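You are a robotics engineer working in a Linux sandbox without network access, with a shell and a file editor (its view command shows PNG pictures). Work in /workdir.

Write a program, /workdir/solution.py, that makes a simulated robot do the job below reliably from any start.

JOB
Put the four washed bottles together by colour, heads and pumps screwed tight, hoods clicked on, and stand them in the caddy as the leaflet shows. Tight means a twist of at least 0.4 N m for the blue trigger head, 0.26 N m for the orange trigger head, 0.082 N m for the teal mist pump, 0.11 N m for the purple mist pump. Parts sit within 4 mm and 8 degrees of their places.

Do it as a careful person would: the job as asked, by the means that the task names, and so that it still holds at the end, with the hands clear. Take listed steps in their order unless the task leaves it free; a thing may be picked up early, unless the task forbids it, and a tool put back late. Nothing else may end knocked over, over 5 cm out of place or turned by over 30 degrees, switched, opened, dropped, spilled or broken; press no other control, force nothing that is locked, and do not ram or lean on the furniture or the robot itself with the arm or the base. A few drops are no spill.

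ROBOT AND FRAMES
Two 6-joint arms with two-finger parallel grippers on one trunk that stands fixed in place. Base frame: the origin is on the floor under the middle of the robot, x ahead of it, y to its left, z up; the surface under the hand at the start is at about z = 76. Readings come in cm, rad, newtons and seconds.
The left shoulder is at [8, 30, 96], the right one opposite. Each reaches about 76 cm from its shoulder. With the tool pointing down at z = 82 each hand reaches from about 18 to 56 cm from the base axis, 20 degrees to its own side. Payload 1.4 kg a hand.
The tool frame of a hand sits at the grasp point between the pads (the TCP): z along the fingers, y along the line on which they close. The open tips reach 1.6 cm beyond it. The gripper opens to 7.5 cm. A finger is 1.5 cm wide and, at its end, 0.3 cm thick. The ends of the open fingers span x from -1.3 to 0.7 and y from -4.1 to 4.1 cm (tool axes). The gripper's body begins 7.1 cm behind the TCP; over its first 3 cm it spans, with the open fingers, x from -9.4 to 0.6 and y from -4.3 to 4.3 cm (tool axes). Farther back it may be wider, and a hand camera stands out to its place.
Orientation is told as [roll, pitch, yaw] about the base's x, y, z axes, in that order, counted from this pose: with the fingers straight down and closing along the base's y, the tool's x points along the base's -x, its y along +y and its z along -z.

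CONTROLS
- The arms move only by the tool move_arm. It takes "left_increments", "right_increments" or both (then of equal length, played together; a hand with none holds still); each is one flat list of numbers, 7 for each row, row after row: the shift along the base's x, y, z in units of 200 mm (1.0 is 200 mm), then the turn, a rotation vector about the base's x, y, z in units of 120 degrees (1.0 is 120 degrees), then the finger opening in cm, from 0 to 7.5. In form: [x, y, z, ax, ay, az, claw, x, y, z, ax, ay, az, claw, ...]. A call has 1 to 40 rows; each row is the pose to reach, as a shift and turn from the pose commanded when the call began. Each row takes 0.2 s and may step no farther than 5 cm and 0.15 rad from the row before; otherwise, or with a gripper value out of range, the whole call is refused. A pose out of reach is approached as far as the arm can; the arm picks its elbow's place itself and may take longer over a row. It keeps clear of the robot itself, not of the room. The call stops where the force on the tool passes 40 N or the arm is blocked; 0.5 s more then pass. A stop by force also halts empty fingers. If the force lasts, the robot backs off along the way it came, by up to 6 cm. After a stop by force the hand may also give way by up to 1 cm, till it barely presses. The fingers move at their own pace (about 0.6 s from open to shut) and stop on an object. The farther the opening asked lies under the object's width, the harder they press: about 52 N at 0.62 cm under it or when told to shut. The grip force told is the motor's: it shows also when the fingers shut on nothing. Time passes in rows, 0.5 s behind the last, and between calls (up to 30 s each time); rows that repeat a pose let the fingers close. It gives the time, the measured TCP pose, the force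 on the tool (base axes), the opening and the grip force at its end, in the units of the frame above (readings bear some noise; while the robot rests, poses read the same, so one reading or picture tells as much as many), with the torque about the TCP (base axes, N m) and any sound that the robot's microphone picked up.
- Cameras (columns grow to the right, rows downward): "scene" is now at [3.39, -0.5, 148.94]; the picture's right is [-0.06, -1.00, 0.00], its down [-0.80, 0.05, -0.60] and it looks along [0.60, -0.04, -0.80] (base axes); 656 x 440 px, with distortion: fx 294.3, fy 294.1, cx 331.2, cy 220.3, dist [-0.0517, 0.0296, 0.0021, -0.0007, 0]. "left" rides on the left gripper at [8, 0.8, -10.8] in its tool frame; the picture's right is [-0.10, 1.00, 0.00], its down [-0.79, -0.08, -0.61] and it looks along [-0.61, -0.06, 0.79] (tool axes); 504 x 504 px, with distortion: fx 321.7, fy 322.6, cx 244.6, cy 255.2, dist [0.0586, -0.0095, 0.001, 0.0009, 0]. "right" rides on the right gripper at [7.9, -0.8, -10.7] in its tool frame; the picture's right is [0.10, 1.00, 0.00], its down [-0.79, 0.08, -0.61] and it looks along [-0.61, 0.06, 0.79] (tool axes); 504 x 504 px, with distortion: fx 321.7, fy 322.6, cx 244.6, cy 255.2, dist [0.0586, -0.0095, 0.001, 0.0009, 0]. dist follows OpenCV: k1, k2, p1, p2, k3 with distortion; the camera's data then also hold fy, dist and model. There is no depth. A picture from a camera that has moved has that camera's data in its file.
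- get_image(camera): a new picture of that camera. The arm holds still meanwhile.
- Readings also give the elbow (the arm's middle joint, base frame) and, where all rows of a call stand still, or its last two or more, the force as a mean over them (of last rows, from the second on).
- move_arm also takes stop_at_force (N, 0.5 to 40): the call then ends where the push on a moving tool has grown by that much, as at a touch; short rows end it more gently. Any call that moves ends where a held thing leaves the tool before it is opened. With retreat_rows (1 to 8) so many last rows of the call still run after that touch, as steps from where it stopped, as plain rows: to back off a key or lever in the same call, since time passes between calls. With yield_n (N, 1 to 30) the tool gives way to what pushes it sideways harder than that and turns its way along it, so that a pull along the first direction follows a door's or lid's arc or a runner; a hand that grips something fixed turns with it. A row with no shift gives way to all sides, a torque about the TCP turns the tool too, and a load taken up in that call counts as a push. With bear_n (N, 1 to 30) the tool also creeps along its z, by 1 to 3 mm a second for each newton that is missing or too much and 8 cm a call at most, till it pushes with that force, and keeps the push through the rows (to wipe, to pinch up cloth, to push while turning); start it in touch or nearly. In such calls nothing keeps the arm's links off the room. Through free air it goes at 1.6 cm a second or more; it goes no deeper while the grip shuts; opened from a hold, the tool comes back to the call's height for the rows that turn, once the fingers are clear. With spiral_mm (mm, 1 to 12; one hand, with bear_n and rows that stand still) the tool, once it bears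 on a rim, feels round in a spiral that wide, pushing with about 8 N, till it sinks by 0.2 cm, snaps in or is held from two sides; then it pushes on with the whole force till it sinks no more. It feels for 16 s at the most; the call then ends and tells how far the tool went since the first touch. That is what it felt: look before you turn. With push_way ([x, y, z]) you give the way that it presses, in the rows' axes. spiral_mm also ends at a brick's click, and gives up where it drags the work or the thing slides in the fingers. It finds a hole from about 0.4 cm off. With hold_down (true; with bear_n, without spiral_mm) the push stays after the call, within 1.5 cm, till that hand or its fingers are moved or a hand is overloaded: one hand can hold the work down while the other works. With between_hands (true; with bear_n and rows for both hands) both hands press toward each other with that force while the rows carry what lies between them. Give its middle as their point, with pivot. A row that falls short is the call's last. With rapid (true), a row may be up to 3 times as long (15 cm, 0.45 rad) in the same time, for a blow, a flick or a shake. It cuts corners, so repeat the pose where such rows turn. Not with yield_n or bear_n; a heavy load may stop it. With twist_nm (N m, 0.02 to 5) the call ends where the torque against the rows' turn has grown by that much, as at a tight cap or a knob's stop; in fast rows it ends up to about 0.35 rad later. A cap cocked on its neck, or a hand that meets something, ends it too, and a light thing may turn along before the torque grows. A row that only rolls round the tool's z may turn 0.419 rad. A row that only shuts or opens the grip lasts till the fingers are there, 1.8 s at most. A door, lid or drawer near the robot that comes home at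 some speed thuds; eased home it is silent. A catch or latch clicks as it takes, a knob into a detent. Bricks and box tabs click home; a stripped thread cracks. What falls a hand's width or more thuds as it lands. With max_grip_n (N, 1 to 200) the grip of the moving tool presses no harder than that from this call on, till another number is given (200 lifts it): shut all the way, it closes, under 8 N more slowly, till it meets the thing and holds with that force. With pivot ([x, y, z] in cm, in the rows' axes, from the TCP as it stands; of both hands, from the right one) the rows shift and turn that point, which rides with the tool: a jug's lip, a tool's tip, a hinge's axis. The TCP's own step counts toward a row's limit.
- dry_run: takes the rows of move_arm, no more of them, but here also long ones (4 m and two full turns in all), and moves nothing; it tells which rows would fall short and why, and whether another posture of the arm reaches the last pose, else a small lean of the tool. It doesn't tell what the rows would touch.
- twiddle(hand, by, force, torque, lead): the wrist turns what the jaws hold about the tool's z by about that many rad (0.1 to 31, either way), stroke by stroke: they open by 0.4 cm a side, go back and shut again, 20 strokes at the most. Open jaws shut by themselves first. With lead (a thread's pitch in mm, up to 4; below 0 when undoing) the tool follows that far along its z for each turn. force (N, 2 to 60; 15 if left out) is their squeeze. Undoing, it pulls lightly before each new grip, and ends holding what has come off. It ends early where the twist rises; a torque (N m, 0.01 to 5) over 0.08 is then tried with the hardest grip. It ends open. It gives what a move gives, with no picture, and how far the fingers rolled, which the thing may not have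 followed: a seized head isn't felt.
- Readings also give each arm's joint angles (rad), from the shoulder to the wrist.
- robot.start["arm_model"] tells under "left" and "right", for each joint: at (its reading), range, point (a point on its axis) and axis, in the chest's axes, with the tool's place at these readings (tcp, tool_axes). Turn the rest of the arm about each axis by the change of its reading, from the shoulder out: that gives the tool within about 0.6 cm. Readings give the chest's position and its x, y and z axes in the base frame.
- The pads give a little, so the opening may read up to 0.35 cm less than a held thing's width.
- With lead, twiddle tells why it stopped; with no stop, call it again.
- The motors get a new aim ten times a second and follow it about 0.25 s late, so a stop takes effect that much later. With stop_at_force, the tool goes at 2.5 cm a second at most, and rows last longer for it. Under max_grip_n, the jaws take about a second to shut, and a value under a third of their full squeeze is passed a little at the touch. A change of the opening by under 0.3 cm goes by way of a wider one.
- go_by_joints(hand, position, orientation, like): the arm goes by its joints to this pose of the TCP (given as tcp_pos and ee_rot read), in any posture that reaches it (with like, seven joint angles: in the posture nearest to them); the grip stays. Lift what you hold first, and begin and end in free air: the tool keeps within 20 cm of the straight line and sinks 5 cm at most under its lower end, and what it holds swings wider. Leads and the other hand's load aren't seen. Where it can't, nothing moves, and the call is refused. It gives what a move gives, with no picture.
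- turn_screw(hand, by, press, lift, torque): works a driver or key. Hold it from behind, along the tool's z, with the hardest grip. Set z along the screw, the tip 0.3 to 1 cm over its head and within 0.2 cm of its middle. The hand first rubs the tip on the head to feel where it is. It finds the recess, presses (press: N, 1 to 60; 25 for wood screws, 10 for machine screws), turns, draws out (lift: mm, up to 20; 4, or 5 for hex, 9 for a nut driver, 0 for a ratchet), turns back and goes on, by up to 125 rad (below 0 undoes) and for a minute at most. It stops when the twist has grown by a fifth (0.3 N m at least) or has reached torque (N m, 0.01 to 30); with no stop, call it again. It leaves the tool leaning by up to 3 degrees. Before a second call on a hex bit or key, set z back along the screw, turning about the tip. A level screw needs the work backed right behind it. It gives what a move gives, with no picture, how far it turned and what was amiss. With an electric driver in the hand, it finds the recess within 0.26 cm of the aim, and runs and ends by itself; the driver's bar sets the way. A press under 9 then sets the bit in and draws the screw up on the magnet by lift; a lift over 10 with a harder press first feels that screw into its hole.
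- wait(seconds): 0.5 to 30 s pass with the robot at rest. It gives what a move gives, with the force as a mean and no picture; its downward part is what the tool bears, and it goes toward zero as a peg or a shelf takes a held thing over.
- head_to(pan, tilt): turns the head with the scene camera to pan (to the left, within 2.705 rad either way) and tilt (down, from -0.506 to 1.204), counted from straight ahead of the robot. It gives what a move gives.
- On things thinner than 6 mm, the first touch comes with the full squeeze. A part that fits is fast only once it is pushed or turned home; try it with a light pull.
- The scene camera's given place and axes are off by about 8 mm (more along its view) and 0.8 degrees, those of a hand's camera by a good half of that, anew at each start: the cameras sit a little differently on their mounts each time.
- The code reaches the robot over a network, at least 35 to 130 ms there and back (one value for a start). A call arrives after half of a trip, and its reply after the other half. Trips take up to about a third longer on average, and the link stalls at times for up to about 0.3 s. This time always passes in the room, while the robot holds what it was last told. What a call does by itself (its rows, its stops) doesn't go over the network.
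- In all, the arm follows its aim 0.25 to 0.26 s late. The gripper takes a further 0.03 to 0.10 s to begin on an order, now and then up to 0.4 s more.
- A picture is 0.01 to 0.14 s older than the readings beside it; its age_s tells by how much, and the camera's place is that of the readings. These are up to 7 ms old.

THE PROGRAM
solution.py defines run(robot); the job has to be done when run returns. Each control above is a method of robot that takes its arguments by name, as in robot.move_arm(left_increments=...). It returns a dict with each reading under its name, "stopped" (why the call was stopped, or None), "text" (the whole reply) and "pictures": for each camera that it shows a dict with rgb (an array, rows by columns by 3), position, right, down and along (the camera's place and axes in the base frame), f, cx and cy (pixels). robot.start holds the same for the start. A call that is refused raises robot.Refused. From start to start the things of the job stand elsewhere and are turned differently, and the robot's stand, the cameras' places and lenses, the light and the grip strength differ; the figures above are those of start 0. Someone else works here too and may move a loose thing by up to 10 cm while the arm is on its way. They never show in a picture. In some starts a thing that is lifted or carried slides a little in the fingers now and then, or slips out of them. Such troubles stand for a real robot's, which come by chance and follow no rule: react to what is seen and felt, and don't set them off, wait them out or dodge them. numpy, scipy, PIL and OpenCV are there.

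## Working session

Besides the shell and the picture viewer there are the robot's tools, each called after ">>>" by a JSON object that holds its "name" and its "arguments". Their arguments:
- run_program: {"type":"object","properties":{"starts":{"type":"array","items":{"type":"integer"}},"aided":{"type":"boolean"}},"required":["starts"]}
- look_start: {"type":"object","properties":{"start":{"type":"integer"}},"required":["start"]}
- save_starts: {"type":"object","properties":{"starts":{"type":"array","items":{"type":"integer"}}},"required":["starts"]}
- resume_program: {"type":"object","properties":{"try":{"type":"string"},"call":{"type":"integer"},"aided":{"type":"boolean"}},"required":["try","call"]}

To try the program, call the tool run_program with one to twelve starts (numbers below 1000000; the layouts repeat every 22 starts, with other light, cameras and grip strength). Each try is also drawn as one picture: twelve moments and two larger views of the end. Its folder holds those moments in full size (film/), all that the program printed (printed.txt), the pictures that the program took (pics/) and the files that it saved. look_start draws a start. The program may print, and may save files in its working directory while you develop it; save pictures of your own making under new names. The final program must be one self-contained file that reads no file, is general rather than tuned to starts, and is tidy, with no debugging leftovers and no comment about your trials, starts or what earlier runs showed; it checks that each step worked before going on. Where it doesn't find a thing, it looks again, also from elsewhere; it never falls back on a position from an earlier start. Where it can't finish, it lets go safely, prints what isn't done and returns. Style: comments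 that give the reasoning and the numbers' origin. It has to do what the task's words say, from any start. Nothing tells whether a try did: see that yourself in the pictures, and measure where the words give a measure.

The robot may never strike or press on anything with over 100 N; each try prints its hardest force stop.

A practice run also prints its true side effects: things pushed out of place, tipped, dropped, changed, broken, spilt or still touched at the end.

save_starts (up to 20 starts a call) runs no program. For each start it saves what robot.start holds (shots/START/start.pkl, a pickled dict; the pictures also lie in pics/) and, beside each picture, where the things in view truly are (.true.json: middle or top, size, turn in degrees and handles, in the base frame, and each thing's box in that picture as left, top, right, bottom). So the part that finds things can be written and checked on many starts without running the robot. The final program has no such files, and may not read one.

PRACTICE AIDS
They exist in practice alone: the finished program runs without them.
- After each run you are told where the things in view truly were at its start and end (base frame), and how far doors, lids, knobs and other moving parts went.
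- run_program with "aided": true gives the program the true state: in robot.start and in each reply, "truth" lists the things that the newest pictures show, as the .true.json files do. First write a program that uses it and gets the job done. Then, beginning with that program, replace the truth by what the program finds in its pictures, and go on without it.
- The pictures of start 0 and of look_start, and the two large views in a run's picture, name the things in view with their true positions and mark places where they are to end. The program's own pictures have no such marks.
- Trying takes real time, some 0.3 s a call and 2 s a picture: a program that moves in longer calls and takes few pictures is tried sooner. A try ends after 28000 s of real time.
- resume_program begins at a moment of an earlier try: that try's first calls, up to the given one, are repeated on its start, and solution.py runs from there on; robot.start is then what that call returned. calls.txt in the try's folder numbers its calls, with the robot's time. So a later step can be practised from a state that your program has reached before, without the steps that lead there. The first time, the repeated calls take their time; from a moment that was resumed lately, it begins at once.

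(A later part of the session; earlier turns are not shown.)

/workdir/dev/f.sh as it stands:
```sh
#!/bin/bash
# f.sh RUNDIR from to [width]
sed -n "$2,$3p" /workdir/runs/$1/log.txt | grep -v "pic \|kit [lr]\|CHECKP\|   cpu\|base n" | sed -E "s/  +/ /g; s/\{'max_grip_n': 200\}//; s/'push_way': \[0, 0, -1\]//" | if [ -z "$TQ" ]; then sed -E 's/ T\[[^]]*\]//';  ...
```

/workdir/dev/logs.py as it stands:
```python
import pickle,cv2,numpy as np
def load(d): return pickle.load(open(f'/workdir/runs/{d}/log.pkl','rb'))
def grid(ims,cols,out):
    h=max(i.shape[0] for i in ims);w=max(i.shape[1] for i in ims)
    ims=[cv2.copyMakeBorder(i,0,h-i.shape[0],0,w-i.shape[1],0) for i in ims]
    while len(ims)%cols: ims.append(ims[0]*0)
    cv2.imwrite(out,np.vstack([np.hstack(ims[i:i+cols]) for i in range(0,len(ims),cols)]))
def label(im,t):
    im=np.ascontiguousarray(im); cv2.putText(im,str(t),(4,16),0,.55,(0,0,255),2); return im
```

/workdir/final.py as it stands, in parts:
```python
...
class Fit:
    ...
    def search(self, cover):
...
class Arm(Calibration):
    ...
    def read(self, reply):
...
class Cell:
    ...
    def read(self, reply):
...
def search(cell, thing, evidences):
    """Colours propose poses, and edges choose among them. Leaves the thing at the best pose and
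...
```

```bash
cd /workdir; cat > dev/turns.py <<'EOF'
# per tightening: mat stroke tilt and total air turn
import sys,re,glob
for d in sorted(sum((glob.glob(f'/workdir/runs/{p}*') for p in sys.argv[1:]),[])):
    try: L=open(d+'/log.txt').read().split('\n')
    except OSError: continue
    out=[];cur=None;tilt=None;ax=None
    for l in L:
        m=re.search(r'fit\d+ \w+ (head|pump) .*ax\[(.*?)\](?:.*tilt(\d+))?',l)
        if m: last=(m.group(2),m.group(3))
        if re.search(r"'bear_n': 5,",l): tilt=last
        if 'hanging' in l: hang=last
        if 'STEP' in l:
            if cur: out.append(f"{cur[0]}:{sum(cur[1]):.1f}(t{cur[2][1]}>{cur[3][1]})")
            cur=[''.join(w[0] for w in l.split()[-2:]),[],tilt,hang] if 'tighten' in l else None; prev=9
        m=re.search(r'twist (\S+) done (\S+)',l)
        if m and cur:
            x=float(m.group(2))
            if x<prev+0.005 or not cur[1]: cur[1].append(x)
            else: cur[1][-1]=x
            prev=x
    print(d.split('/')[-1],*out)
EOF
python dev/turns.py 025 026 027 029
```

```text
025_start18
025_start8
026_start22 tp:4.9(t1>1) pp:4.9(t1>2) bh:6.5(t0>2) oh:7.9(t0>2)
026_start23 tp:4.9(t1>4) pp:4.9(t1>0) oh:4.6(t0>3)
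026_start27 pp:5.0(t1>3) bh:4.4(t0>1) oh:6.7(t0>1)
026_start28 tp:4.7(t1>0) pp:4.9(t1>1) bh:4.2(t0>1) oh:7.3(t0>5)
026_start30 tp:4.7(t0>1) pp:4.8(t1>1) bh:4.6(t0>1) oh:6.5(t1>1)
026_start34 tp:4.9(t2>3) pp:4.9(t2>1) bh:7.5(t0>4) oh:4.5(t1>2)
027_start45 tp:4.9(t1>3) pp:5.1(t1>5) oh:4.5(t0>3) bh:7.7(t0>2)
027_start46 tp:5.0(t1>1) pp:5.1(t1>2) bh:6.9(t0>2) oh:6.9(t0>5)
027_start47 tp:4.9(t1>1) pp:4.9(t1>0) bh:4.3(t0>2) oh:6.6(t0>1)
027_start48 tp:4.9(t1>1) pp:4.9(t1>2) bh:6.8(t0>2) oh:6.9(t0>4)
027_start49 tp:4.7(t1>0) pp:4.9(t1>1) bh:7.0(t0>4) oh:6.5(t0>2)
027_start51 tp:4.7(t1>2) pp:0.0(t0>1) pp:0.0(t0>1) pp:4.9(t0>1) bh:7.3(t0>3) oh:6.5(t0>1)
029_start53 tp:5.0(t2>5) pp:4.9(t1>2) bh:6.8(t0>3) oh:4.6(t0>5)
029_start54 tp:4.7(t0>1) pp:4.9(t1>1) bh:7.4(t1>8) oh:7.1(t0>4)
029_start55 tp:4.9(t1>1) pp:4.9(t1>0) bh:4.4(t0>2) oh:7.3(t1>3)
029_start58 tp:4.7(t0>1) pp:5.0(t1>1) bh:6.9(t0>3) oh:1.0(t0>4)
029_start59 tp:4.9(t1>2) pp:4.9(t0>1) bh:7.3(t0>2) oh:1.0(t0>3)
029_start60 tp:4.7(t1>1) pp:5.2(t1>5) oh:6.7(t0>1)
```

```bash
cd /workdir; ls runs/029_start58/pics | tail -4; cat dev/lib.py | head -30; python - <<'EOF'
import re
s=open('/workdir/dev/turns.py').read()
s=s.replace("""            if x<prev+0.005 or not cur[1]: cur[1].append(x)
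""","""            if prev==9 or not cur[1]: cur[1].append(x)
""").replace("""        m=re.search(r'twist (\\S+)""","""        if 'max_grip_n' in l: prev=9
        m=re.search(r'twist (\\S+)""")
open('/workdir/dev/turns.py','w').write(s)
EOF
python dev/turns.py 026 027 029
```

```text
996_right.json
996_right.png
998_right.json
998_right.png
# loads src/*.py into one namespace (as the final file will be)
import os
os.environ.setdefault('OPENBLAS_NUM_THREADS','1')
import glob,pickle,time,sys
for _f in sorted(glob.glob('/workdir/src/*.py')): exec(compile(open(_f).read(),_f,'exec'),globals())
from logs import load,grid,label
np.set_printoptions(precision=2,suppress=True,linewidth=170)
def overlay(v,parts,sc=1,crop=None,blockers=(),col=(0,255,0),px=3,im=None,gain=True):
    if im is None:
        g=min(2.2,200/np.percentile(v.rgb,97)) if gain else 1
        im=cv2.resize(np.clip(v.rgb[...,::-1]*max(g,1),0,255).astype(np.uint8),None,fx=sc,fy=sc,interpolation=cv2.INTER_CUBIC)
    if parts:
        t=Trace(v,parts,np.zeros(3),list(blockers),px)
        for u in t.uv: cv2.circle(im,tuple(np.round(((u+.5)*sc-.5)*4).astype(int)),2 if sc<2 else 4,col,-1,cv2.LINE_AA,2)
    if crop is not None:
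        x,y,w,h=[int(c*sc) for c in crop]; im=cv2.copyMakeBorder(im,2000,2000,2000,2000,0)[2000+y:2000+y+h,2000+x:2000+x+w].copy()
    return im
KITXY={}
for s in range(22):
    import json
    for c in ('scene','left','right'):
        for o in json.load(open(f'/workdir/shots/{s}/pics/000_{c}.true.json'))['things']:
            KITXY.setdefault(s,{})[o['name']]=o
TRUE=KITXY
def kit_true(s):
    c=TRUE[s%22]['purple mist pump']['centre']; return pose([round((c[0]+4-44.5)/5)*5+44.5,round((c[1]+27)/5)*5,0])
def ortho(v,K,origin,du,dv,w,h,res=10):
    u,t=np.meshgrid(np.arange(int(w*res))/res,np.arange(int(h*res))/res)
    P=np.array(origin)+u[...,None]*np.array(du)+t[...,None]*np.array(dv)
    uv,_=v.project(carry(K,P.reshape(-1,3)))
026_start22 tp:4.9(t1>1) pp:4.9(t1>2) bh:6.5(t0>2) oh:7.9(t0>2)
026_start23 tp:4.9(t1>4) pp:4.9(t1>0) oh:6.9(t0>3)
026_start27 pp:5.0(t1>3) bh:6.8(t0>1) oh:6.7(t0>1)
026_start28 tp:4.7(t1>0) pp:4.9(t1>1) bh:6.5(t0>1) oh:7.3(t0>5)
026_start30 tp:4.7(t0>1) pp:4.8(t1>1) bh:6.9(t0>1) oh:6.5(t1>1)
026_start34 tp:4.9(t2>3) pp:4.9(t2>1) bh:7.5(t0>4) oh:6.9(t1>2)
027_start45 tp:4.9(t1>3) pp:5.1(t1>5) oh:6.8(t0>3) bh:7.7(t0>2)
027_start46 tp:5.0(t1>1) pp:5.1(t1>2) bh:6.9(t0>2) oh:6.9(t0>5)
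027_start47 tp:4.9(t1>1) pp:4.9(t1>0) bh:6.7(t0>2) oh:6.6(t0>1)
027_start48 tp:4.9(t1>1) pp:4.9(t1>2) bh:6.8(t0>2) oh:6.9(t0>4)
027_start49 tp:4.7(t1>0) pp:4.9(t1>1) bh:7.0(t0>4) oh:6.5(t0>2)
027_start51 tp:4.7(t1>2) pp:0.0(t0>1) pp:0.0(t0>1) pp:4.9(t0>1) bh:7.3(t0>3) oh:6.5(t0>1)
029_start53 tp:5.0(t2>5) pp:4.9(t1>2) bh:6.8(t0>3) oh:7.0(t0>5)
029_start54 tp:4.7(t0>1) pp:4.9(t1>1) bh:7.4(t1>8) oh:7.1(t0>4)
029_start55 tp:4.9(t1>1) pp:4.9(t1>0) bh:6.8(t0>2) oh:7.3(t1>3)
029_start58 tp:4.7(t0>1) pp:5.0(t1>1) bh:6.9(t0>3) oh:1.0(t0>4)
029_start59 tp:4.9(t1>2) pp:4.9(t0>1) bh:7.3(t0>2) oh:1.0(t0>3)
029_start60 tp:4.7(t1>1) pp:5.2(t1>5) oh:6.7(t0>1)
```

```bash
cd /workdir; dev/f.sh 029_start60 527 650 175
```

```text
 STEP screw the blue head on
 PICK blue body right body m7.3 op+1.9 z4.9 | tilt52 az72 p[10.5 14.5 81.6] lw0.23 -> tilt51 az-64 p[-13.1 -33.9 81.5] lw0.41
 #292 t520.5 l n29 p[25.76, 54.84, 107.67] F[-2.2, -1.6, -2.3] o7.51/0.1 
 #293 t522.8 r n8 p[52.46, 7.08, 92.31] F[-7.1, -4.1, -1.7] o4.48/0.1 
 #294 t524.2 r n1 p[52.48, 7.11, 92.39] F[0.7, 0.2, -0.4] o7.47/0.1  
 fit78 blue body n185 sup0.99 d[-0.08 0.14 -0.06] r[-0.4 0.1 -0. ] -> [10.62 15.23 76.54] ax[0. 0.01 1. ] TRUE err[-0.08 0.07 0.02] tilt0
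 #296 t525.9 r n4 p[53.63, 11.37, 84.98] F[-4.0, -3.1, 0.3] o7.47/0.1 
 fit79 blue body n194 sup0.93 d[ 0.09 0.15 -0.03] r[ 0.2 -0.5 -0. ] -> [10.76 15.44 76.57] ax[-0.01 -0. 1. ] TRUE err[0.01 0.22 0.04] tilt0
 #298 t527.3 r n3 p[53.81, 12.62, 84.38] F[-4.5, -4.0, 0.2] o7.47/0.0 
 #299 t528.5 r n3 p[54.1, 13.35, 83.47] F[-7.1, -6.1, 0.9] o7.47/0.2 
 #300 t529.7 r n2 p[54.16, 13.26, 83.5] F[-9.2, -5.4, 0.1] o7.47/0.1 
 #301 t530.6 r n2 p[54.03, 13.29, 83.32] F[1.9, 1.6, 0.1] o7.47/0.1 
 #302 t531.6 r n2 p[54.06, 13.32, 83.49] F[-3.4, -1.6, 0.8] o7.47/0.1 
 #303 t533.3 r n4 p[54.7, 15.12, 82.21] F[-3.1, -1.8, 0.8] o7.47/0.0 {'stop_at_force': 20} 
 #304 t534.3 r n2 p[54.6, 15.12, 81.96] F[-1.0, -0.8, 0.2] o7.47/0.1 
 #305 t535.8 r n1 p[54.57, 15.08, 81.83] F[-3.8, -2.9, -0.2] o5.48/59.6  
 #306 t537.6 r n4 p[54.57, 15.09, 84.64] F[-2.3, -2.1, -0.2] o5.48/59.7 {'stop_at_force': 25} 
 fit80 blue body n132 sup0.74 d[-0.01 -0.07 0.24] r[ 4. -1.3 0. ] -> [10.78 15.59 79.22] ax[-0.02 -0.07 1. ] TRUE err[-0.05 0.01 2.68] tilt0
 fit81 blue body n119 sup0.95 d[0.07 0.24 0.57] r[-0.4 0. -0. ] -> [10.73 15.44 79.54] ax[-0. 0.01 1. ] TRUE err[0.03 0.31 3.02] tilt0
 #308 t547.1 r n40 p[31.61, -33.55, 85.09] F[-0.6, -0.3, 0.7] o0.0/45.7 ['heard: thud', 'stopped in row 40 (right hand): the held thing left the tool; the commanded pose is no
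 FAILED the blue body slipped in the fingers
 #309 t548.3 r n1 p[31.63, -33.57, 85.09] F[0.6, 0.6, -1.0] o7.51/0.1  
 #310 t551.1 r n11 p[25.77, -54.86, 107.7] F[-0.9, 2.2, -1.5] o7.51/0.0 
 #312 t555.9 r n19 p[25.14, -42.74, 98.45] F[0.1, 0.1, 2.2] o7.51/0.0 
 blue body search 2 [0.98]
 STEP screw the blue head on
 PICK blue head right shroud m18.2 op+2.2 z4.3 | tilt22 az1 p[ 6.4 -20. 90.9] lw0.63 -> tilt21 az20 p[-11.1 -35.4 92. ] lw0.78
 #314 t563.1 r n14 p[47.26, -19.82, 104.15] F[-5.8, -2.3, -3.4] o7.51/0.1 
 #315 t564.1 r n1 p[47.25, -19.86, 104.06] F[2.0, 0.2, 1.4] o4.0/0.0  
 fit82 blue head n185 sup0.99 d[-0.02 -0.04 0.06] r[-0.1 0.2 -0.6] -> [ 6.48 -20.03 86.66] ax[ 0.01 -0. 1. ] TRUE err[-0.06 -0.03 -0. ] tilt0
 #317 t565.7 r n4 p[49.42, -20.0, 95.36] F[3.0, 1.2, 1.3] o4.0/0.0 
 fit83 blue head n246 sup0.90 d[-0.09 -0. 0.11] r[0.2 0. 0.3] -> [ 6.39 -20.03 86.77] ax[ 0.01 -0. 1. ] TRUE err[-0.15 -0.03 0.1 ] tilt0
 #319 t566.9 r n2 p[49.79, -20.01, 94.32] F[0.1, 0.0, 0.7] o4.0/0.1 
 #320 t567.9 r n2 p[50.06, -19.99, 93.19] F[-6.4, -1.0, -1.6] o4.0/0.2 
 #321 t569.4 r n3 p[51.0, -19.99, 91.18] F[-4.1, -0.6, -0.5] o4.0/0.0 {'stop_at_force': 20} 
 #322 t570.3 r n1 p[50.98, -20.01, 91.15] F[-4.9, 0.6, 1.1] o1.78/60.2  
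 #323 t575.0 r n11 p[51.16, -20.1, 101.09] F[-4.1, -1.6, -2.1] o1.78/60.0 {'stop_at_force': 25} 
 fit84 blue head n304 sup0.96 d[ 0.05 -0.01 0.01] r[ 0.1 -0.1 -0.1] -> [ 6.56 -20.09 96.75] ax[ 0. -0. 1.] TRUE err[-0.17 0.02 0.18] tilt0
 OUTLOOK 18.369883412189093 16.290090141910742 1
 PUSH orange head right [ 10.78 -41.52 78.75] [ 0.52 0.37 -0.77] [1.76 4.68 0. ] [ 9.07 -33. 78.28] [ 0.7 -0.69 0.16]
 #325 t595.9 r n20 p[45.48, -54.86, 99.1] F[3.0, -3.0, 0.6] o1.78/60.0 
 fit85 orange head n108 sup0.86 d[ 0.11 -0.04 0.15] r[-0. 0.1 0.2] -> [ 10.88 -35.11 78.43] ax[ 0.16 -0.97 0.16] TRUE err[-0.05 0.11 0.11] tilt80
 #327 t597.7 r n5 p[48.36, -52.53, 90.98] F[-1.7, 2.0, -0.2] o1.78/59.9 
 fit86 orange head n129 sup0.87 d[-0.09 -0.04 0.14] r[0.1 0.2 0.1] -> [ 10.79 -35.15 78.43] ax[ 0.17 -0.97 0.16] TRUE err[-0.15 0.06 0.12] tilt80
 fit87 blue head n310 sup0.90 d[ 0.01 0.01 -0.02] r[0.1 0.1 0.1] -> [ 5.23 -49.35 87.8 ] ax[-0.34 -0.69 0.64] TRUE err[-0.15 0.04 0.02] tilt50
 #329 t599.0 r n2 p[48.99, -52.15, 90.7] F[0.1, -0.6, 0.8] o1.78/60.1 
 #330 t600.2 r n3 p[49.66, -51.77, 89.48] F[2.2, -2.6, 0.1] o1.78/60.1 
 #331 t601.2 r n2 p[49.69, -51.83, 89.59] F[3.3, -3.0, 0.9] o1.78/59.6 
 #332 t602.2 r n2 p[49.6, -51.79, 89.58] F[3.6, -3.8, -0.4] o1.78/60.7 
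 #333 t603.7 r n3 p[50.78, -50.96, 87.91] F[-3.4, 3.1, -0.8] o1.78/60.6 {'stop_at_force': 20} 
 #334 t604.7 r n2 p[50.78, -50.94, 87.77] F[0.2, -0.1, 0.6] o1.78/59.8 
 #335 t607.3 r n6 p[52.58, -46.29, 87.45] F[0.9, -1.4, -0.7] o1.78/60.4 {'stop_at_force': 12} 
 #336 t608.3 r n2 p[52.5, -46.79, 87.59] F[-2.4, 2.8, -0.2] o1.78/60.4 {'stop_at_force': 20} 
 #337 t610.6 r n5 p[50.02, -48.44, 90.73] F[1.5, -1.6, -0.5] o1.78/59.7 {'stop_at_force': 25} 
 fit88 blue head n310 sup0.89 d[ 0.01 0. -0. ] r[-0. -0. 0.1] -> [ 6.92 -45.13 87.64] ax[-0.33 -0.69 0.65] TRUE err[-0.18 0.05 0.15] tilt49
 fit89 orange head n166 sup0.75 d[-0.3 -0.08 -0.11] r[1.5 5.4 1.3] -> [ 8.7 -33.11 78.4 ] ax[ 0.73 -0.68 0.08] TRUE err[-0.26 -0.02 -0.42] tilt94
 #339 t614.3 r n14 p[25.79, -54.75, 107.85] F[-0.4, -0.3, -1.1] o1.78/59.4 
 #341 t618.4 r n23 p[37.33, -47.68, 101.6] F[0.8, 0.8, -0.1] o0.0/46.3 ['heard: thud, thud, thud', 'stopped in row 16 (right hand): the held thing left the tool; the commanded
 #342 t622.0 r n3 p[36.65, -47.56, 103.8] F[-1.0, 1.2, -1.8] o0.0/46.1 {'stop_at_force': 10} 
 #343 t624.1 r n7 p[45.34, -39.39, 98.39] F[0.6, 0.2, 1.0] o0.0/45.9 
 blue head search 2 []
 orange head search 2 [0.97 0.97 0.96]
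 #345 t628.2 r n10 p[34.76, -26.34, 88.56] F[3.6, 0.6, -1.2] o0.0/46.0 
 blue head search 3 []
 blue head search 2 []
 #347 t632.0 r n13 p[25.64, -54.77, 107.72] F[-1.3, 2.0, -2.8] o0.0/45.4 
 #348 t636.5 l n19 p[51.15, 13.53, 86.47] F[-8.4, 0.5, 0.1] o7.51/0.1 
 blue head search 3 []
 blue head search 2 []
 blue head search 1 []
 #350 t641.6 l n19 p[25.67, 54.79, 107.7] F[1.8, 0.5, -0.9] o7.51/0.1 
 #351 t646.3 r n19 p[57.81, -61.22, 84.29] F[-6.2, 5.8, -0.2] o0.0/45.6 
 blue head search 3 []
 blue head search 2 []
 blue head search 1 []
 #353 t651.5 r n19 p[25.88, -54.91, 107.86] F[2.2, -2.1, 2.3] o0.0/46.2 
 #354 t655.5 l n17 p[58.04, 41.74, 85.21] F[2.1, 0.8, 1.5] o7.51/0.0 
 blue head search 3 []
 blue head search 2 []
 blue head search 1 []
 #356 t660.1 l n17 p[25.66, 54.8, 107.73] F[1.1, 2.3, 2.3] o7.51/0.0 
 #357 t662.3 r n8 p[28.99, -55.47, 85.35] F[0.3, -0.3, 2.0] o0.0/45.7 
 blue head search 3 []
 blue head search 2 []
 blue head search 1 []
```

```bash
cd /workdir; wc -l src/*.py; cat src/j_screw.py
```

```text
   259 src/a_geom.py
    58 src/b_arm.py
   155 src/c_models.py
   227 src/d_view.py
    62 src/e_calib.py
   285 src/f_cell.py
   509 src/g_plan.py
   331 src/g_sight.py
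   216 src/g_track.py
   211 src/h_hands.py
   424 src/i_shift.py
   229 src/j_screw.py
   172 src/k_job.py
  3138 total


# ---------------------------------------------------------------------------------------------
# Screwing. A bottle on the mat just spins along, and beside the upper hand there is no room for
# a second one down there. So one stroke on the mat starts the thread, and the rest is done in
# the air, with the other hand round the bottle.
# ---------------------------------------------------------------------------------------------

TIGHT = {'blue': 0.4, 'orange': 0.26, 'teal': 0.082, 'purple': 0.11}  # N m, from the job
AIR_STROKE = 2.4


def on_neck(closure, bottle):
    """Whether a collar rests on a bottle's neck or on its lip, with the tube inside."""
    T = inv(bottle.pose) @ closure.pose
    return bottle.standing and norm(T[:2, 3]) < 0.8 and -0.8 < T[2, 3] - LOOSE[closure.kinds[0]] < 1.2 and T[2, 2] > 0.93


def seated(closure, bottle):
    """A collar that is caught on the lip stands 0.75 to 0.85 cm higher than one that is over the neck."""
    return (inv(bottle.pose) @ closure.pose)[2, 3] < LOOSE[closure.kinds[0]] + 0.42


def seat(cell, arm, bottle):
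    """Lowers a held collar over the neck, in which the tube already is. It has some 1.5 mm of play;
    if it lands on the lip, it hops round in a ring. Sliding would only rock the light bottle."""
    closure = arm.held
    for hop in np.vstack([0 * UP, ring(0.2, 0, sides=3), -ring(0.2, 0, sides=3), ring(0.38, 0, sides=8)]):
        upright = swing(closure.pose[:3, 2], bottle.pose[:3, 2]) @ closure.pose[:3, :3]
        T = pose(at(bottle.pose, LOOSE[closure.kinds[0]] * UP) + hop, upright) @ inv(arm.grip)
        cell.settle(arm, shifted(T, 1.15 * UP), 0.08, arm.grip[:3, 3])
        creep(cell, arm, shifted(T, 0.3 * UP))
        touch_down(cell, arm, 4)
        cell.note('text', 'SEAT', hop, (inv(bottle.pose) @ closure.pose)[:3, 3])
        if seated(closure, bottle):
            return
        cell.line(arm, shifted(arm.pose, 0.5 * UP))
    raise Failed(f'the {closure} does not go over its neck')


def insert(cell, closure, bottle):
    """Feeds a pump's or head's tube into the neck till the collar rests on it, and starts the thread."""
    kind, (_, neck, lip) = closure.kinds[0], BODIES[bottle.colour]
    drop = lip + 0.6 + TUBE[kind] - LOOSE[kind]  # the tube's tip 0.6 over the lip
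    arm, goal = fetch_for(cell, closure, bottle, LOOSE[kind], drop, twisting=2)
    if prod(cell, arm):
        return
    goal = inv(bottle.pose) @ goal
    bring(cell, arm, bottle.pose @ goal, drop, bottle, exactly=True)
    for height in (drop - 2.5, 1.4):
        creep(cell, arm, shifted(bottle.pose @ goal @ inv(arm.grip), height * UP))
        sight(cell, arm, bottle)
        axis = inv(bottle.pose) @ closure.pose
        if norm(at(axis, (lip - axis[2, 3]) * UP)[:2]) > neck:
            raise Failed(f'the tube of the {closure} missed the neck')
    seat(cell, arm, bottle)
    start_thread(cell, closure, bottle)


def turn(cell, arm, by, speed=1.0, **options):
    """Turns what is held clockwise about its own axis."""
    angles = np.linspace(0, by, int(abs(by) / 0.05) + 2)[1:]
    return cell.follow(arm, arm.posture(arm.held.pose @ spin(2, -angles) @ inv(arm.grip)), speed, **options)


def turning_room(arm, thing, tool, obstacles):
    """How far back and how far on an arm can turn a standing thing with that grasp."""
    found = []
    for way in (-1, 1):
        q = arm.posture(thing.pose @ spin(2, -way * np.arange(1, 44) * 0.1) @ tool)
        free = (leeway(q) > 0.1) & (clearance(arm, q, 3.0, obstacles) > 0.4)
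        found.append(0.1 * np.argmin(np.r_[free, False]))
    return found


def twisting_pick(cell, thing, bottle):
    """A grasp from straight above that can turn a pump or head through the longest stroke, or None."""
    # The collar sinks as it is screwed on, so the fingertips keep that much farther off the shoulder.
    others = cell.scenery(thing, bottle)
    obstacles, found = others + [(bottle.shape, shifted(bottle.pose, 0.6 * UP))] * (thing is not bottle), []
    for arm in cell.free_arms():
        grasps = Grasps(thing.shape, thing.pose, 3000, Goal(thing.pose, 3, from_above=True))
        grasps.keep(grasps.twists)
        for pick in find_picks(arm, thing.shape, thing.pose, 3, obstacles, grasps)[:12]:
            back, on = turning_room(arm, thing, pick.tool, others)
            found.append((pick.merit + 3 * min(back + on, MAT_STROKE) + 0.3 * on, pick))
    return max(found, key=lambda f: f[0], default=(0, None))[1]


def start_thread(cell, closure, bottle):
    """Turns a pump or head that sits on its neck till the bottle hangs from it."""
    arm, kind, obstacles = cell.holder(closure), closure.kinds[0], cell.scenery(closure, bottle)
    if arm and not (arm.pick.twists and sum(turning_room(arm, closure, inv(arm.grip), obstacles)) > 2.8):
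        if not seated(closure, bottle):
            seat(cell, arm, bottle)
        return let_go(cell, arm)
    if not arm:
        pick = twisting_pick(cell, closure, bottle)
        if not pick:  # the bottle has to move first, and for that the closure comes off again
            pick = find_transfer(cell, closure, TUBE[kind] + 1, stopovers(cell, closure))
            if not pick:
                raise Failed(f'no hand reaches the {closure}')
            bottle.stationed = False
            return take(cell, closure, pick)
        grasp(cell, closure, pick)
        arm = pick.arm
    park(cell, cell.other(arm))
    see_held(cell, arm, look(cell, arm))
    for force in (10, 14, 18):
        arm.refuge = shifted(arm.pose, (TUBE[kind] + 1.5) * UP)
        if not seated(closure, bottle):
            seat(cell, arm, bottle)
        back, on = turning_room(arm, closure, inv(arm.grip), obstacles)
        back = min(back, max(MAT_STROKE - on, 0))
        arm.refuge = None
        turn(cell, arm, -back)
        touch_down(cell, arm, 5)
        turn(cell, arm, min(back + on, MAT_STROKE), bear_n=force, push_way=[0, 0, -1])
        down, standing = arm.pose, closure.pose @ pose(-LOOSE[kind] * UP)
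        creep(cell, arm, shifted(down, 3 * UP))
        view, supports = cell.hand_view(arm), []
        see_held(cell, arm, view)
        for bottle.pose in (closure.pose @ pose(-STARTED[kind] * UP), standing):
            level(bottle)
            cover = without_spin(bottle, spread(0.15, 0.7))
            supports.append(Fit([view], [(bottle.shape, bottle.pose)], bottle.middle, cover, in_the_way(cell, bottle), 3).support)
        cell.note('text', 'hanging, standing', supports)
        if supports[0] > max(supports[1], 0.7):
            bottle.kinds += (kind,)
            cell.things.remove(closure)
            arm.held, arm.grip = bottle, arm.grip @ pose(-STARTED[kind] * UP)
            return arm.locate()
        arm.refuge = shifted(down, (TUBE[kind] + 1.5) * UP)
        see_resting(cell, arm, bottle, view)
    raise Failed(f'the thread of the {closure} does not take')


def find_meeting(cell, arm):
    """A pose in the air for the held bottle, at the start of a stroke, and a Pick for the other
    hand, such that both hands have room all through the stroke. That hand comes a little from
    below, which it can when the bottle's bottom is swung toward it and away from the robot."""
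    other, shape, count = cell.other(arm), arm.held.shape, 20000
    places = RNG.uniform([28, -15, 86], [48, 15, 98], (count, 3))
    tilts = RNG.normal([-30 * SIDE[arm.hand], -15, 0], [12, 10, 0], (count, 3)) * DEG
    T = unrolled(arm, arm.base @ pose(places, rot(tilts)), arm.grip)
    sweep = spin(2, np.linspace(AIR_STROKE, -AIR_STROKE, 7) / 2) @ inv(arm.grip)
    ease = leeway(arm.posture(T[:, None] @ sweep[::2])).min(1)
    T, ease = T[np.argsort(-ease)[:count // 2]], -np.sort(-ease)[:count // 2]
    grasps = Grasps(shape, pose(99 * UP), 30000, handles=['body'])
    height, lean = grasps.tool[:, 2, 3], np.arccos(-grasps.tool[:, 2, 2])
    grasps.keep((height > 2.2) & (height < (3.3 if shape.round else 4.5)) & (lean > (95 if shape.round else 80) * DEG)
                & (grasps.merit > grasps.merit.max() - 0.2))
    i, k = RNG.integers(len(T), size=60000), RNG.integers(len(grasps.tool), size=60000)
    tools = T[i] @ grasps.tool[k]
    ease = np.minimum(ease[i], np.minimum(*(leeway(other.posture(backed(tools, back))) for back in (0, 7))))
    obstacles, best = cell.scenery(), (0.8, None)
    for j in np.argsort(-2 * np.minimum(ease, 0.35) - T[i, 2, 2] - RNG.uniform(0, 0.1, len(i)))[:300]:
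        holding = other.posture(np.array([backed(tools[j], back) for back in (0, 3.5, 7)]))
        turning = arm.posture(T[i[j]] @ sweep)
        gap = min(clearance(other, holding, FULL_OPEN, obstacles + arm.shapes(turning[0])).min(),
                  clearance(arm, turning, arm.opening, obstacles + other.shapes(holding[0], FULL_OPEN)).min(),
                  gaps(carry(T[i[j]], shape.skin(0.7)), obstacles, 2).min())
        best = (gap, j) if ease[j] > 0.1 and gap > best[0] else best
        if best[0] > 1.7:
            break
    if best[1] is None:
        raise Failed('no room for both hands at the bottle')
    pick = Pick(other, grasps, k[best[1]], 0, 0)
    pick.tool, pick.opening = spin(2, -AIR_STROKE / 2) @ pick.tool, FULL_OPEN
    return T[i[best[1]]] @ spin(2, AIR_STROKE / 2), pick


def tighten(cell, bottle):
    """Screws a started pump or head home while the other hand holds the bottle."""
    arm = cell.holder(bottle)
    if not (arm and arm.pick.twists):
        pick = twisting_pick(cell, bottle, bottle) if bottle.standing and not arm else None
        if not pick:
            return restation(cell, bottle)
        take(cell, bottle, pick)
        arm = pick.arm
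    other = cell.other(arm)
    start, pick = find_meeting(cell, arm)
    park(cell, other)
    cell.jaws(other, FULL_OPEN)
    travel(cell, arm, arm.posture(start @ inv(arm.grip)))
    see_held(cell, arm, cell.hand_view(arm))
    travel(cell, other, other.posture(backed(bottle.pose @ pick.tool, 6.5)))
    start, view = arm.pose, cell.hand_view(other)
    doubt = spread(0.2, 1) + other.doubt(other.q, bottle.middle) + arm.doubt(arm.q, bottle.middle)
    if not refit(cell, bottle, [view], 2 * doubt, 4):
        raise Failed(f'the {other.hand} hand does not see the {bottle}')
    other.pick, other.refuge = pick, other.pose
    come_in(cell, other, bottle.pose @ pick.tool)
    screw_home(cell, arm, start, pick.width)
    bottle.tight = True
    arm.grip = arm.grip @ pose((STARTED[bottle.kinds[1]] - SEAT[bottle.kinds[1]]) * UP)
    retreat(cell, other)
    park(cell, other)


def screw_home(cell, arm, start, width):
    """The twist rises over the thread's last 30 degrees and then meets a hard stop. It is read to
    some 0.1 N m, so the aim lies well above what the job asks. The holding hand grips only so hard
    that it slips at a little more (at 0.47 times force times width), which spares the thread."""
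    other = cell.other(arm)
    aim = 1.5 * TIGHT[arm.held.colour] + 0.2
    for _ in range(8):
        cell.jaws(other, 0, (aim + 0.25) / (0.47 * width / 100))
        if abs(other.opening - width + 0.1) > 0.4:
            raise Failed(f'the {other.hand} hand missed the {arm.held}')
        done, careful, reached = 0.0, 0, 0
        while done < AIR_STROKE - 0.1:
            before = arm.pose
            if careful:
                stopped = turn(cell, arm, 0.05)
            else:
                stopped = turn(cell, arm, AIR_STROKE - done, 0.7, twist_nm=0.22)
            done += max(norm(rotvec(arm.pose[:3, :3] @ before[:3, :3].T)), 0.04)
            twist = (arm.torque - other.torque) @ arm.held.pose[:3, 2] / 2
            cell.note('text', f'twist {twist:.2f} done {done:.2f}')
            careful = 3 if stopped or twist > 0.2 else max(careful - 1, 0)
            reached = reached + 1 if twist > aim else 0
            if reached == 2:
                return
        cell.jaws(other, FULL_OPEN)
        turn(cell, arm, -norm(rotvec(arm.pose[:3, :3] @ start[:3, :3].T)))
        cell.settle(arm, start, 0.15, at(arm.grip, 3 * UP))
    raise Failed(f'the {arm.held} does not come tight')
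```

```bash
cd /workdir; cat src/k_job.py
```

```text
# ---------------------------------------------------------------------------------------------
# The job
# ---------------------------------------------------------------------------------------------

def press(cell, arm, bottle, forces):
    """A hood snaps on at 8 to 10 N."""
    for force in forces:
        if not bottle.clicked:
            touch_down(cell, arm, force)


def put_hood(cell, hood, bottle):
    """Sets a hood over its pump and, if it is held from straight above, presses it on."""
    arm, goal = fetch_for(cell, hood, bottle, HOOD_SEAT, 2.5, twisting=4)
    T = bring(cell, arm, goal, 2.5, bottle, exactly=not arm.pick.twists)
    creep(cell, arm, shifted(T, 1.0 * UP))
    cell.settle(arm, shifted(T, 0.8 * UP))
    press(cell, arm, bottle, (6, 12, 16) if arm.pick.twists else (3,))
    if not bottle.clicked and (inv(bottle.pose) @ hood.pose)[2, 3] > HOOD_SEAT + 0.9:
        raise Failed(f'the {hood} does not go over its pump')
    bottle.kinds += ('hood',)
    cell.things.remove(hood)
    arm.held = bottle
    arm.grip = inv(arm.pose) @ bottle.pose
    let_go(cell, arm)


def click_hood(cell, bottle):
    """A hood that is held a little askew does not snap, or pops off again. Let go, it rights itself
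    under the fingertips."""
    tools, opening, found = turned(pose((bottle.shape.high[2] + FINGERTIP) * UP) @ TOOL_DOWN), np.full(24, 0.8), []
    for arm in cell.arms.values() if bottle.standing and not cell.holder(bottle) else ():
        T = bottle.pose @ tools
        leeways, gap = reachable(arm, T, opening, 3), room(arm, T, opening, opening, 0, standing_by(cell, arm, bottle))
        usable = np.flatnonzero((leeways > 0.08) & (gap > 0.3))
        found += [(comfort(arm, T[i], leeways[i], gap[i]), arm, tools[i]) for i in usable]
    if not found:
        return restation(cell, bottle)
    _, arm, tool = max(found, key=lambda f: f[0])
    approach(cell, arm, bottle, lambda: bottle.pose @ tool, opening[0])
    come_in(cell, arm, backed(bottle.pose @ tool, 0.7))
    press(cell, arm, bottle, (6, 12, 16, 20))
    retreat(cell, arm)
    if not bottle.clicked:
        raise Failed(f'the hood of the {bottle} does not click on')


def place_in_caddy(bottle):
    """The leaflet shows both nozzles pointing to the left."""
    return pose([0, HOLES[bottle.colour][0], CADDY_FLOOR]) @ spin(2, np.pi / 2)


def stowed(bottle):
    """The job allows 4 mm and 8 degrees. A hole leaves its bottle only 1 mm of play, so one that
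    looks down in it is in its place; the nozzle's turn is seen to about 2 degrees."""
    T = inv(place_in_caddy(bottle)) @ bottle.pose
    return norm(T[:3, 3]) < 0.6 and T[2, 2] > np.cos(5 * DEG) and (bottle.round or T[0, 0] > np.cos(5 * DEG))


def stow(cell, bottle):
    T, depth = place_in_caddy(bottle), CADDY_TOP - CADDY_FLOOR
    arm, goal = fetch(cell, bottle, Goal(turned(T) if bottle.round else T, depth + 0.6))
    T = bring(cell, arm, goal, depth + 0.6, exactly=True)
    cell.line(arm, shifted(T, 0.3 * UP), stop_at_force=12)
    touch_down(cell, arm, 4)
    if bottle.pose[2, 3] > CADDY_FLOOR + depth / 3:  # caught on the hole's rim
        cell.move(arm, [[0] * 6] * 4, bear_n=10, push_way=[0, 0, -1], spiral_mm=4)
        cell.note('text', 'SPIRAL', bottle.pose[:3, 3])
        touch_down(cell, arm, 4)
    sight(cell, arm, None)
    if bottle.pose[2, 3] > CADDY_FLOOR + depth / 3:
        raise Failed(f'the {bottle} does not go into its hole')
    let_go(cell, arm)
    if not cell.other(arm).parked:
        see_resting(cell, cell.other(arm), bottle, look(cell, cell.other(arm)))
    if not stowed(bottle):
        raise Failed(f'the {bottle} does not stand right in the caddy')


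def next_step(cell, colour):
    """What is to be done next for one colour: a description, the function and its things."""
    bottle, closure, hood = (cell.part(colour, kind) for kind in ('body', CLOSURE[colour], 'hood'))
    for thing in filter(None, (bottle, closure, hood)):
        if thing.missing:
            return f'find the {thing}', give_up, thing
    if closure:
        return f'screw the {closure} on', start_thread if on_neck(closure, bottle) else insert, closure, bottle
    if not bottle.tight:
        return f'tighten the {colour} {CLOSURE[colour]}', tighten, bottle
    if hood:
        return f'put the {hood} on', put_hood, hood, bottle
    if 'hood' in bottle.kinds and not bottle.clicked:
        return f'click the {colour} hood on', click_hood, bottle
    if cell.holder(bottle) or not stowed(bottle):
        return f'stand the {bottle} in the caddy', stow, bottle


def give_up(_, thing):
    raise Failed(f'the {thing} is nowhere to be seen')


def get_ready(cell):
    """Raises the hands out of the head's view, and finds the furniture and the hand cameras' places."""
    for arm in cell.arms.values():
        cell.line(arm, shifted(arm.pose, max(0, 97.5 - arm.pose[2, 3]) * UP), 1)
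        cell.follow(arm, densely([arm.q, PARKED]))
    for pan, tilt in ((None, None), (0, 0.9), (-0.3, 0.9), (0.3, 0.9), (0, 0.65)):
        if pan is not None:
            cell.read(cell.robot.head_to(pan=pan, tilt=tilt))
        if cell.find_kit():
            break
    else:
        raise Failed('the caddy is nowhere to be seen')
    for arm in cell.arms.values():
        any(cell.find_fingers(arm) for _ in range(3))


def work(cell):
    """Takes the colours in the leaflet's order, pumps before heads. After three failures with one
    it goes on to the others and comes back, since one thing may lie in another's way."""
    failures, in_a_row, checked = dict.fromkeys(CLOSURE, 0), 0, False
    while True:
        left = [colour for colour in CLOSURE if failures[colour] < 12 and next_step(cell, colour)]
        if checked and not left:
            return
        colour = min(left, key=lambda c: failures[c] // 3, default=None)
        try:
            for arm in cell.arms.values():
                retreat(cell, arm) if in_a_row else None
                if arm.snagged:
                    unload(cell, arm)
                if arm.held and (arm.held.colour != colour or in_a_row > 1):
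                    set_aside(cell, arm)
            if colour:
                find_missing(cell)
                what, step, *things = next_step(cell, colour) or (None, None)
                cell.note('text', 'STEP', what)
                step and step(cell, *things)
            else:
                look_over(cell)
            in_a_row, checked = 0, not colour
        except SETBACKS as reason:
            print(f'{reason}; trying again')
            cell.note('failed', reason)
            in_a_row += 1
            for c in [colour] if colour else failures:
                failures[c] += 1
            checked = in_a_row > 40


def look_over(cell):
    """A last look at the caddy, with the hands clear afterwards."""
    view = look_at(cell, cell.free_arms(), area((-3, 3), (-13, 13)) + 6 * UP, 30)
    for bottle in cell.things if view else ():
        if not bottle.missing and stowed(bottle):
            level(bottle)
            bottle.missing = not refit(cell, bottle, [view], resting(bottle, 0.15, 3), least=0.55)
    park(cell, *cell.arms.values())


def run(robot):
    cell = Cell(robot)
    try:
        get_ready(cell)
        survey(cell, cell.things, overview(cell))
        work(cell)
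    except SETBACKS as reason:
        print(reason)
    undone = [step[0] for step in (next_step(cell, colour) for colour in CLOSURE) if step]
    print('Not done: ' + ', '.join(undone) if undone else 'All four bottles stand finished in the caddy.')
```

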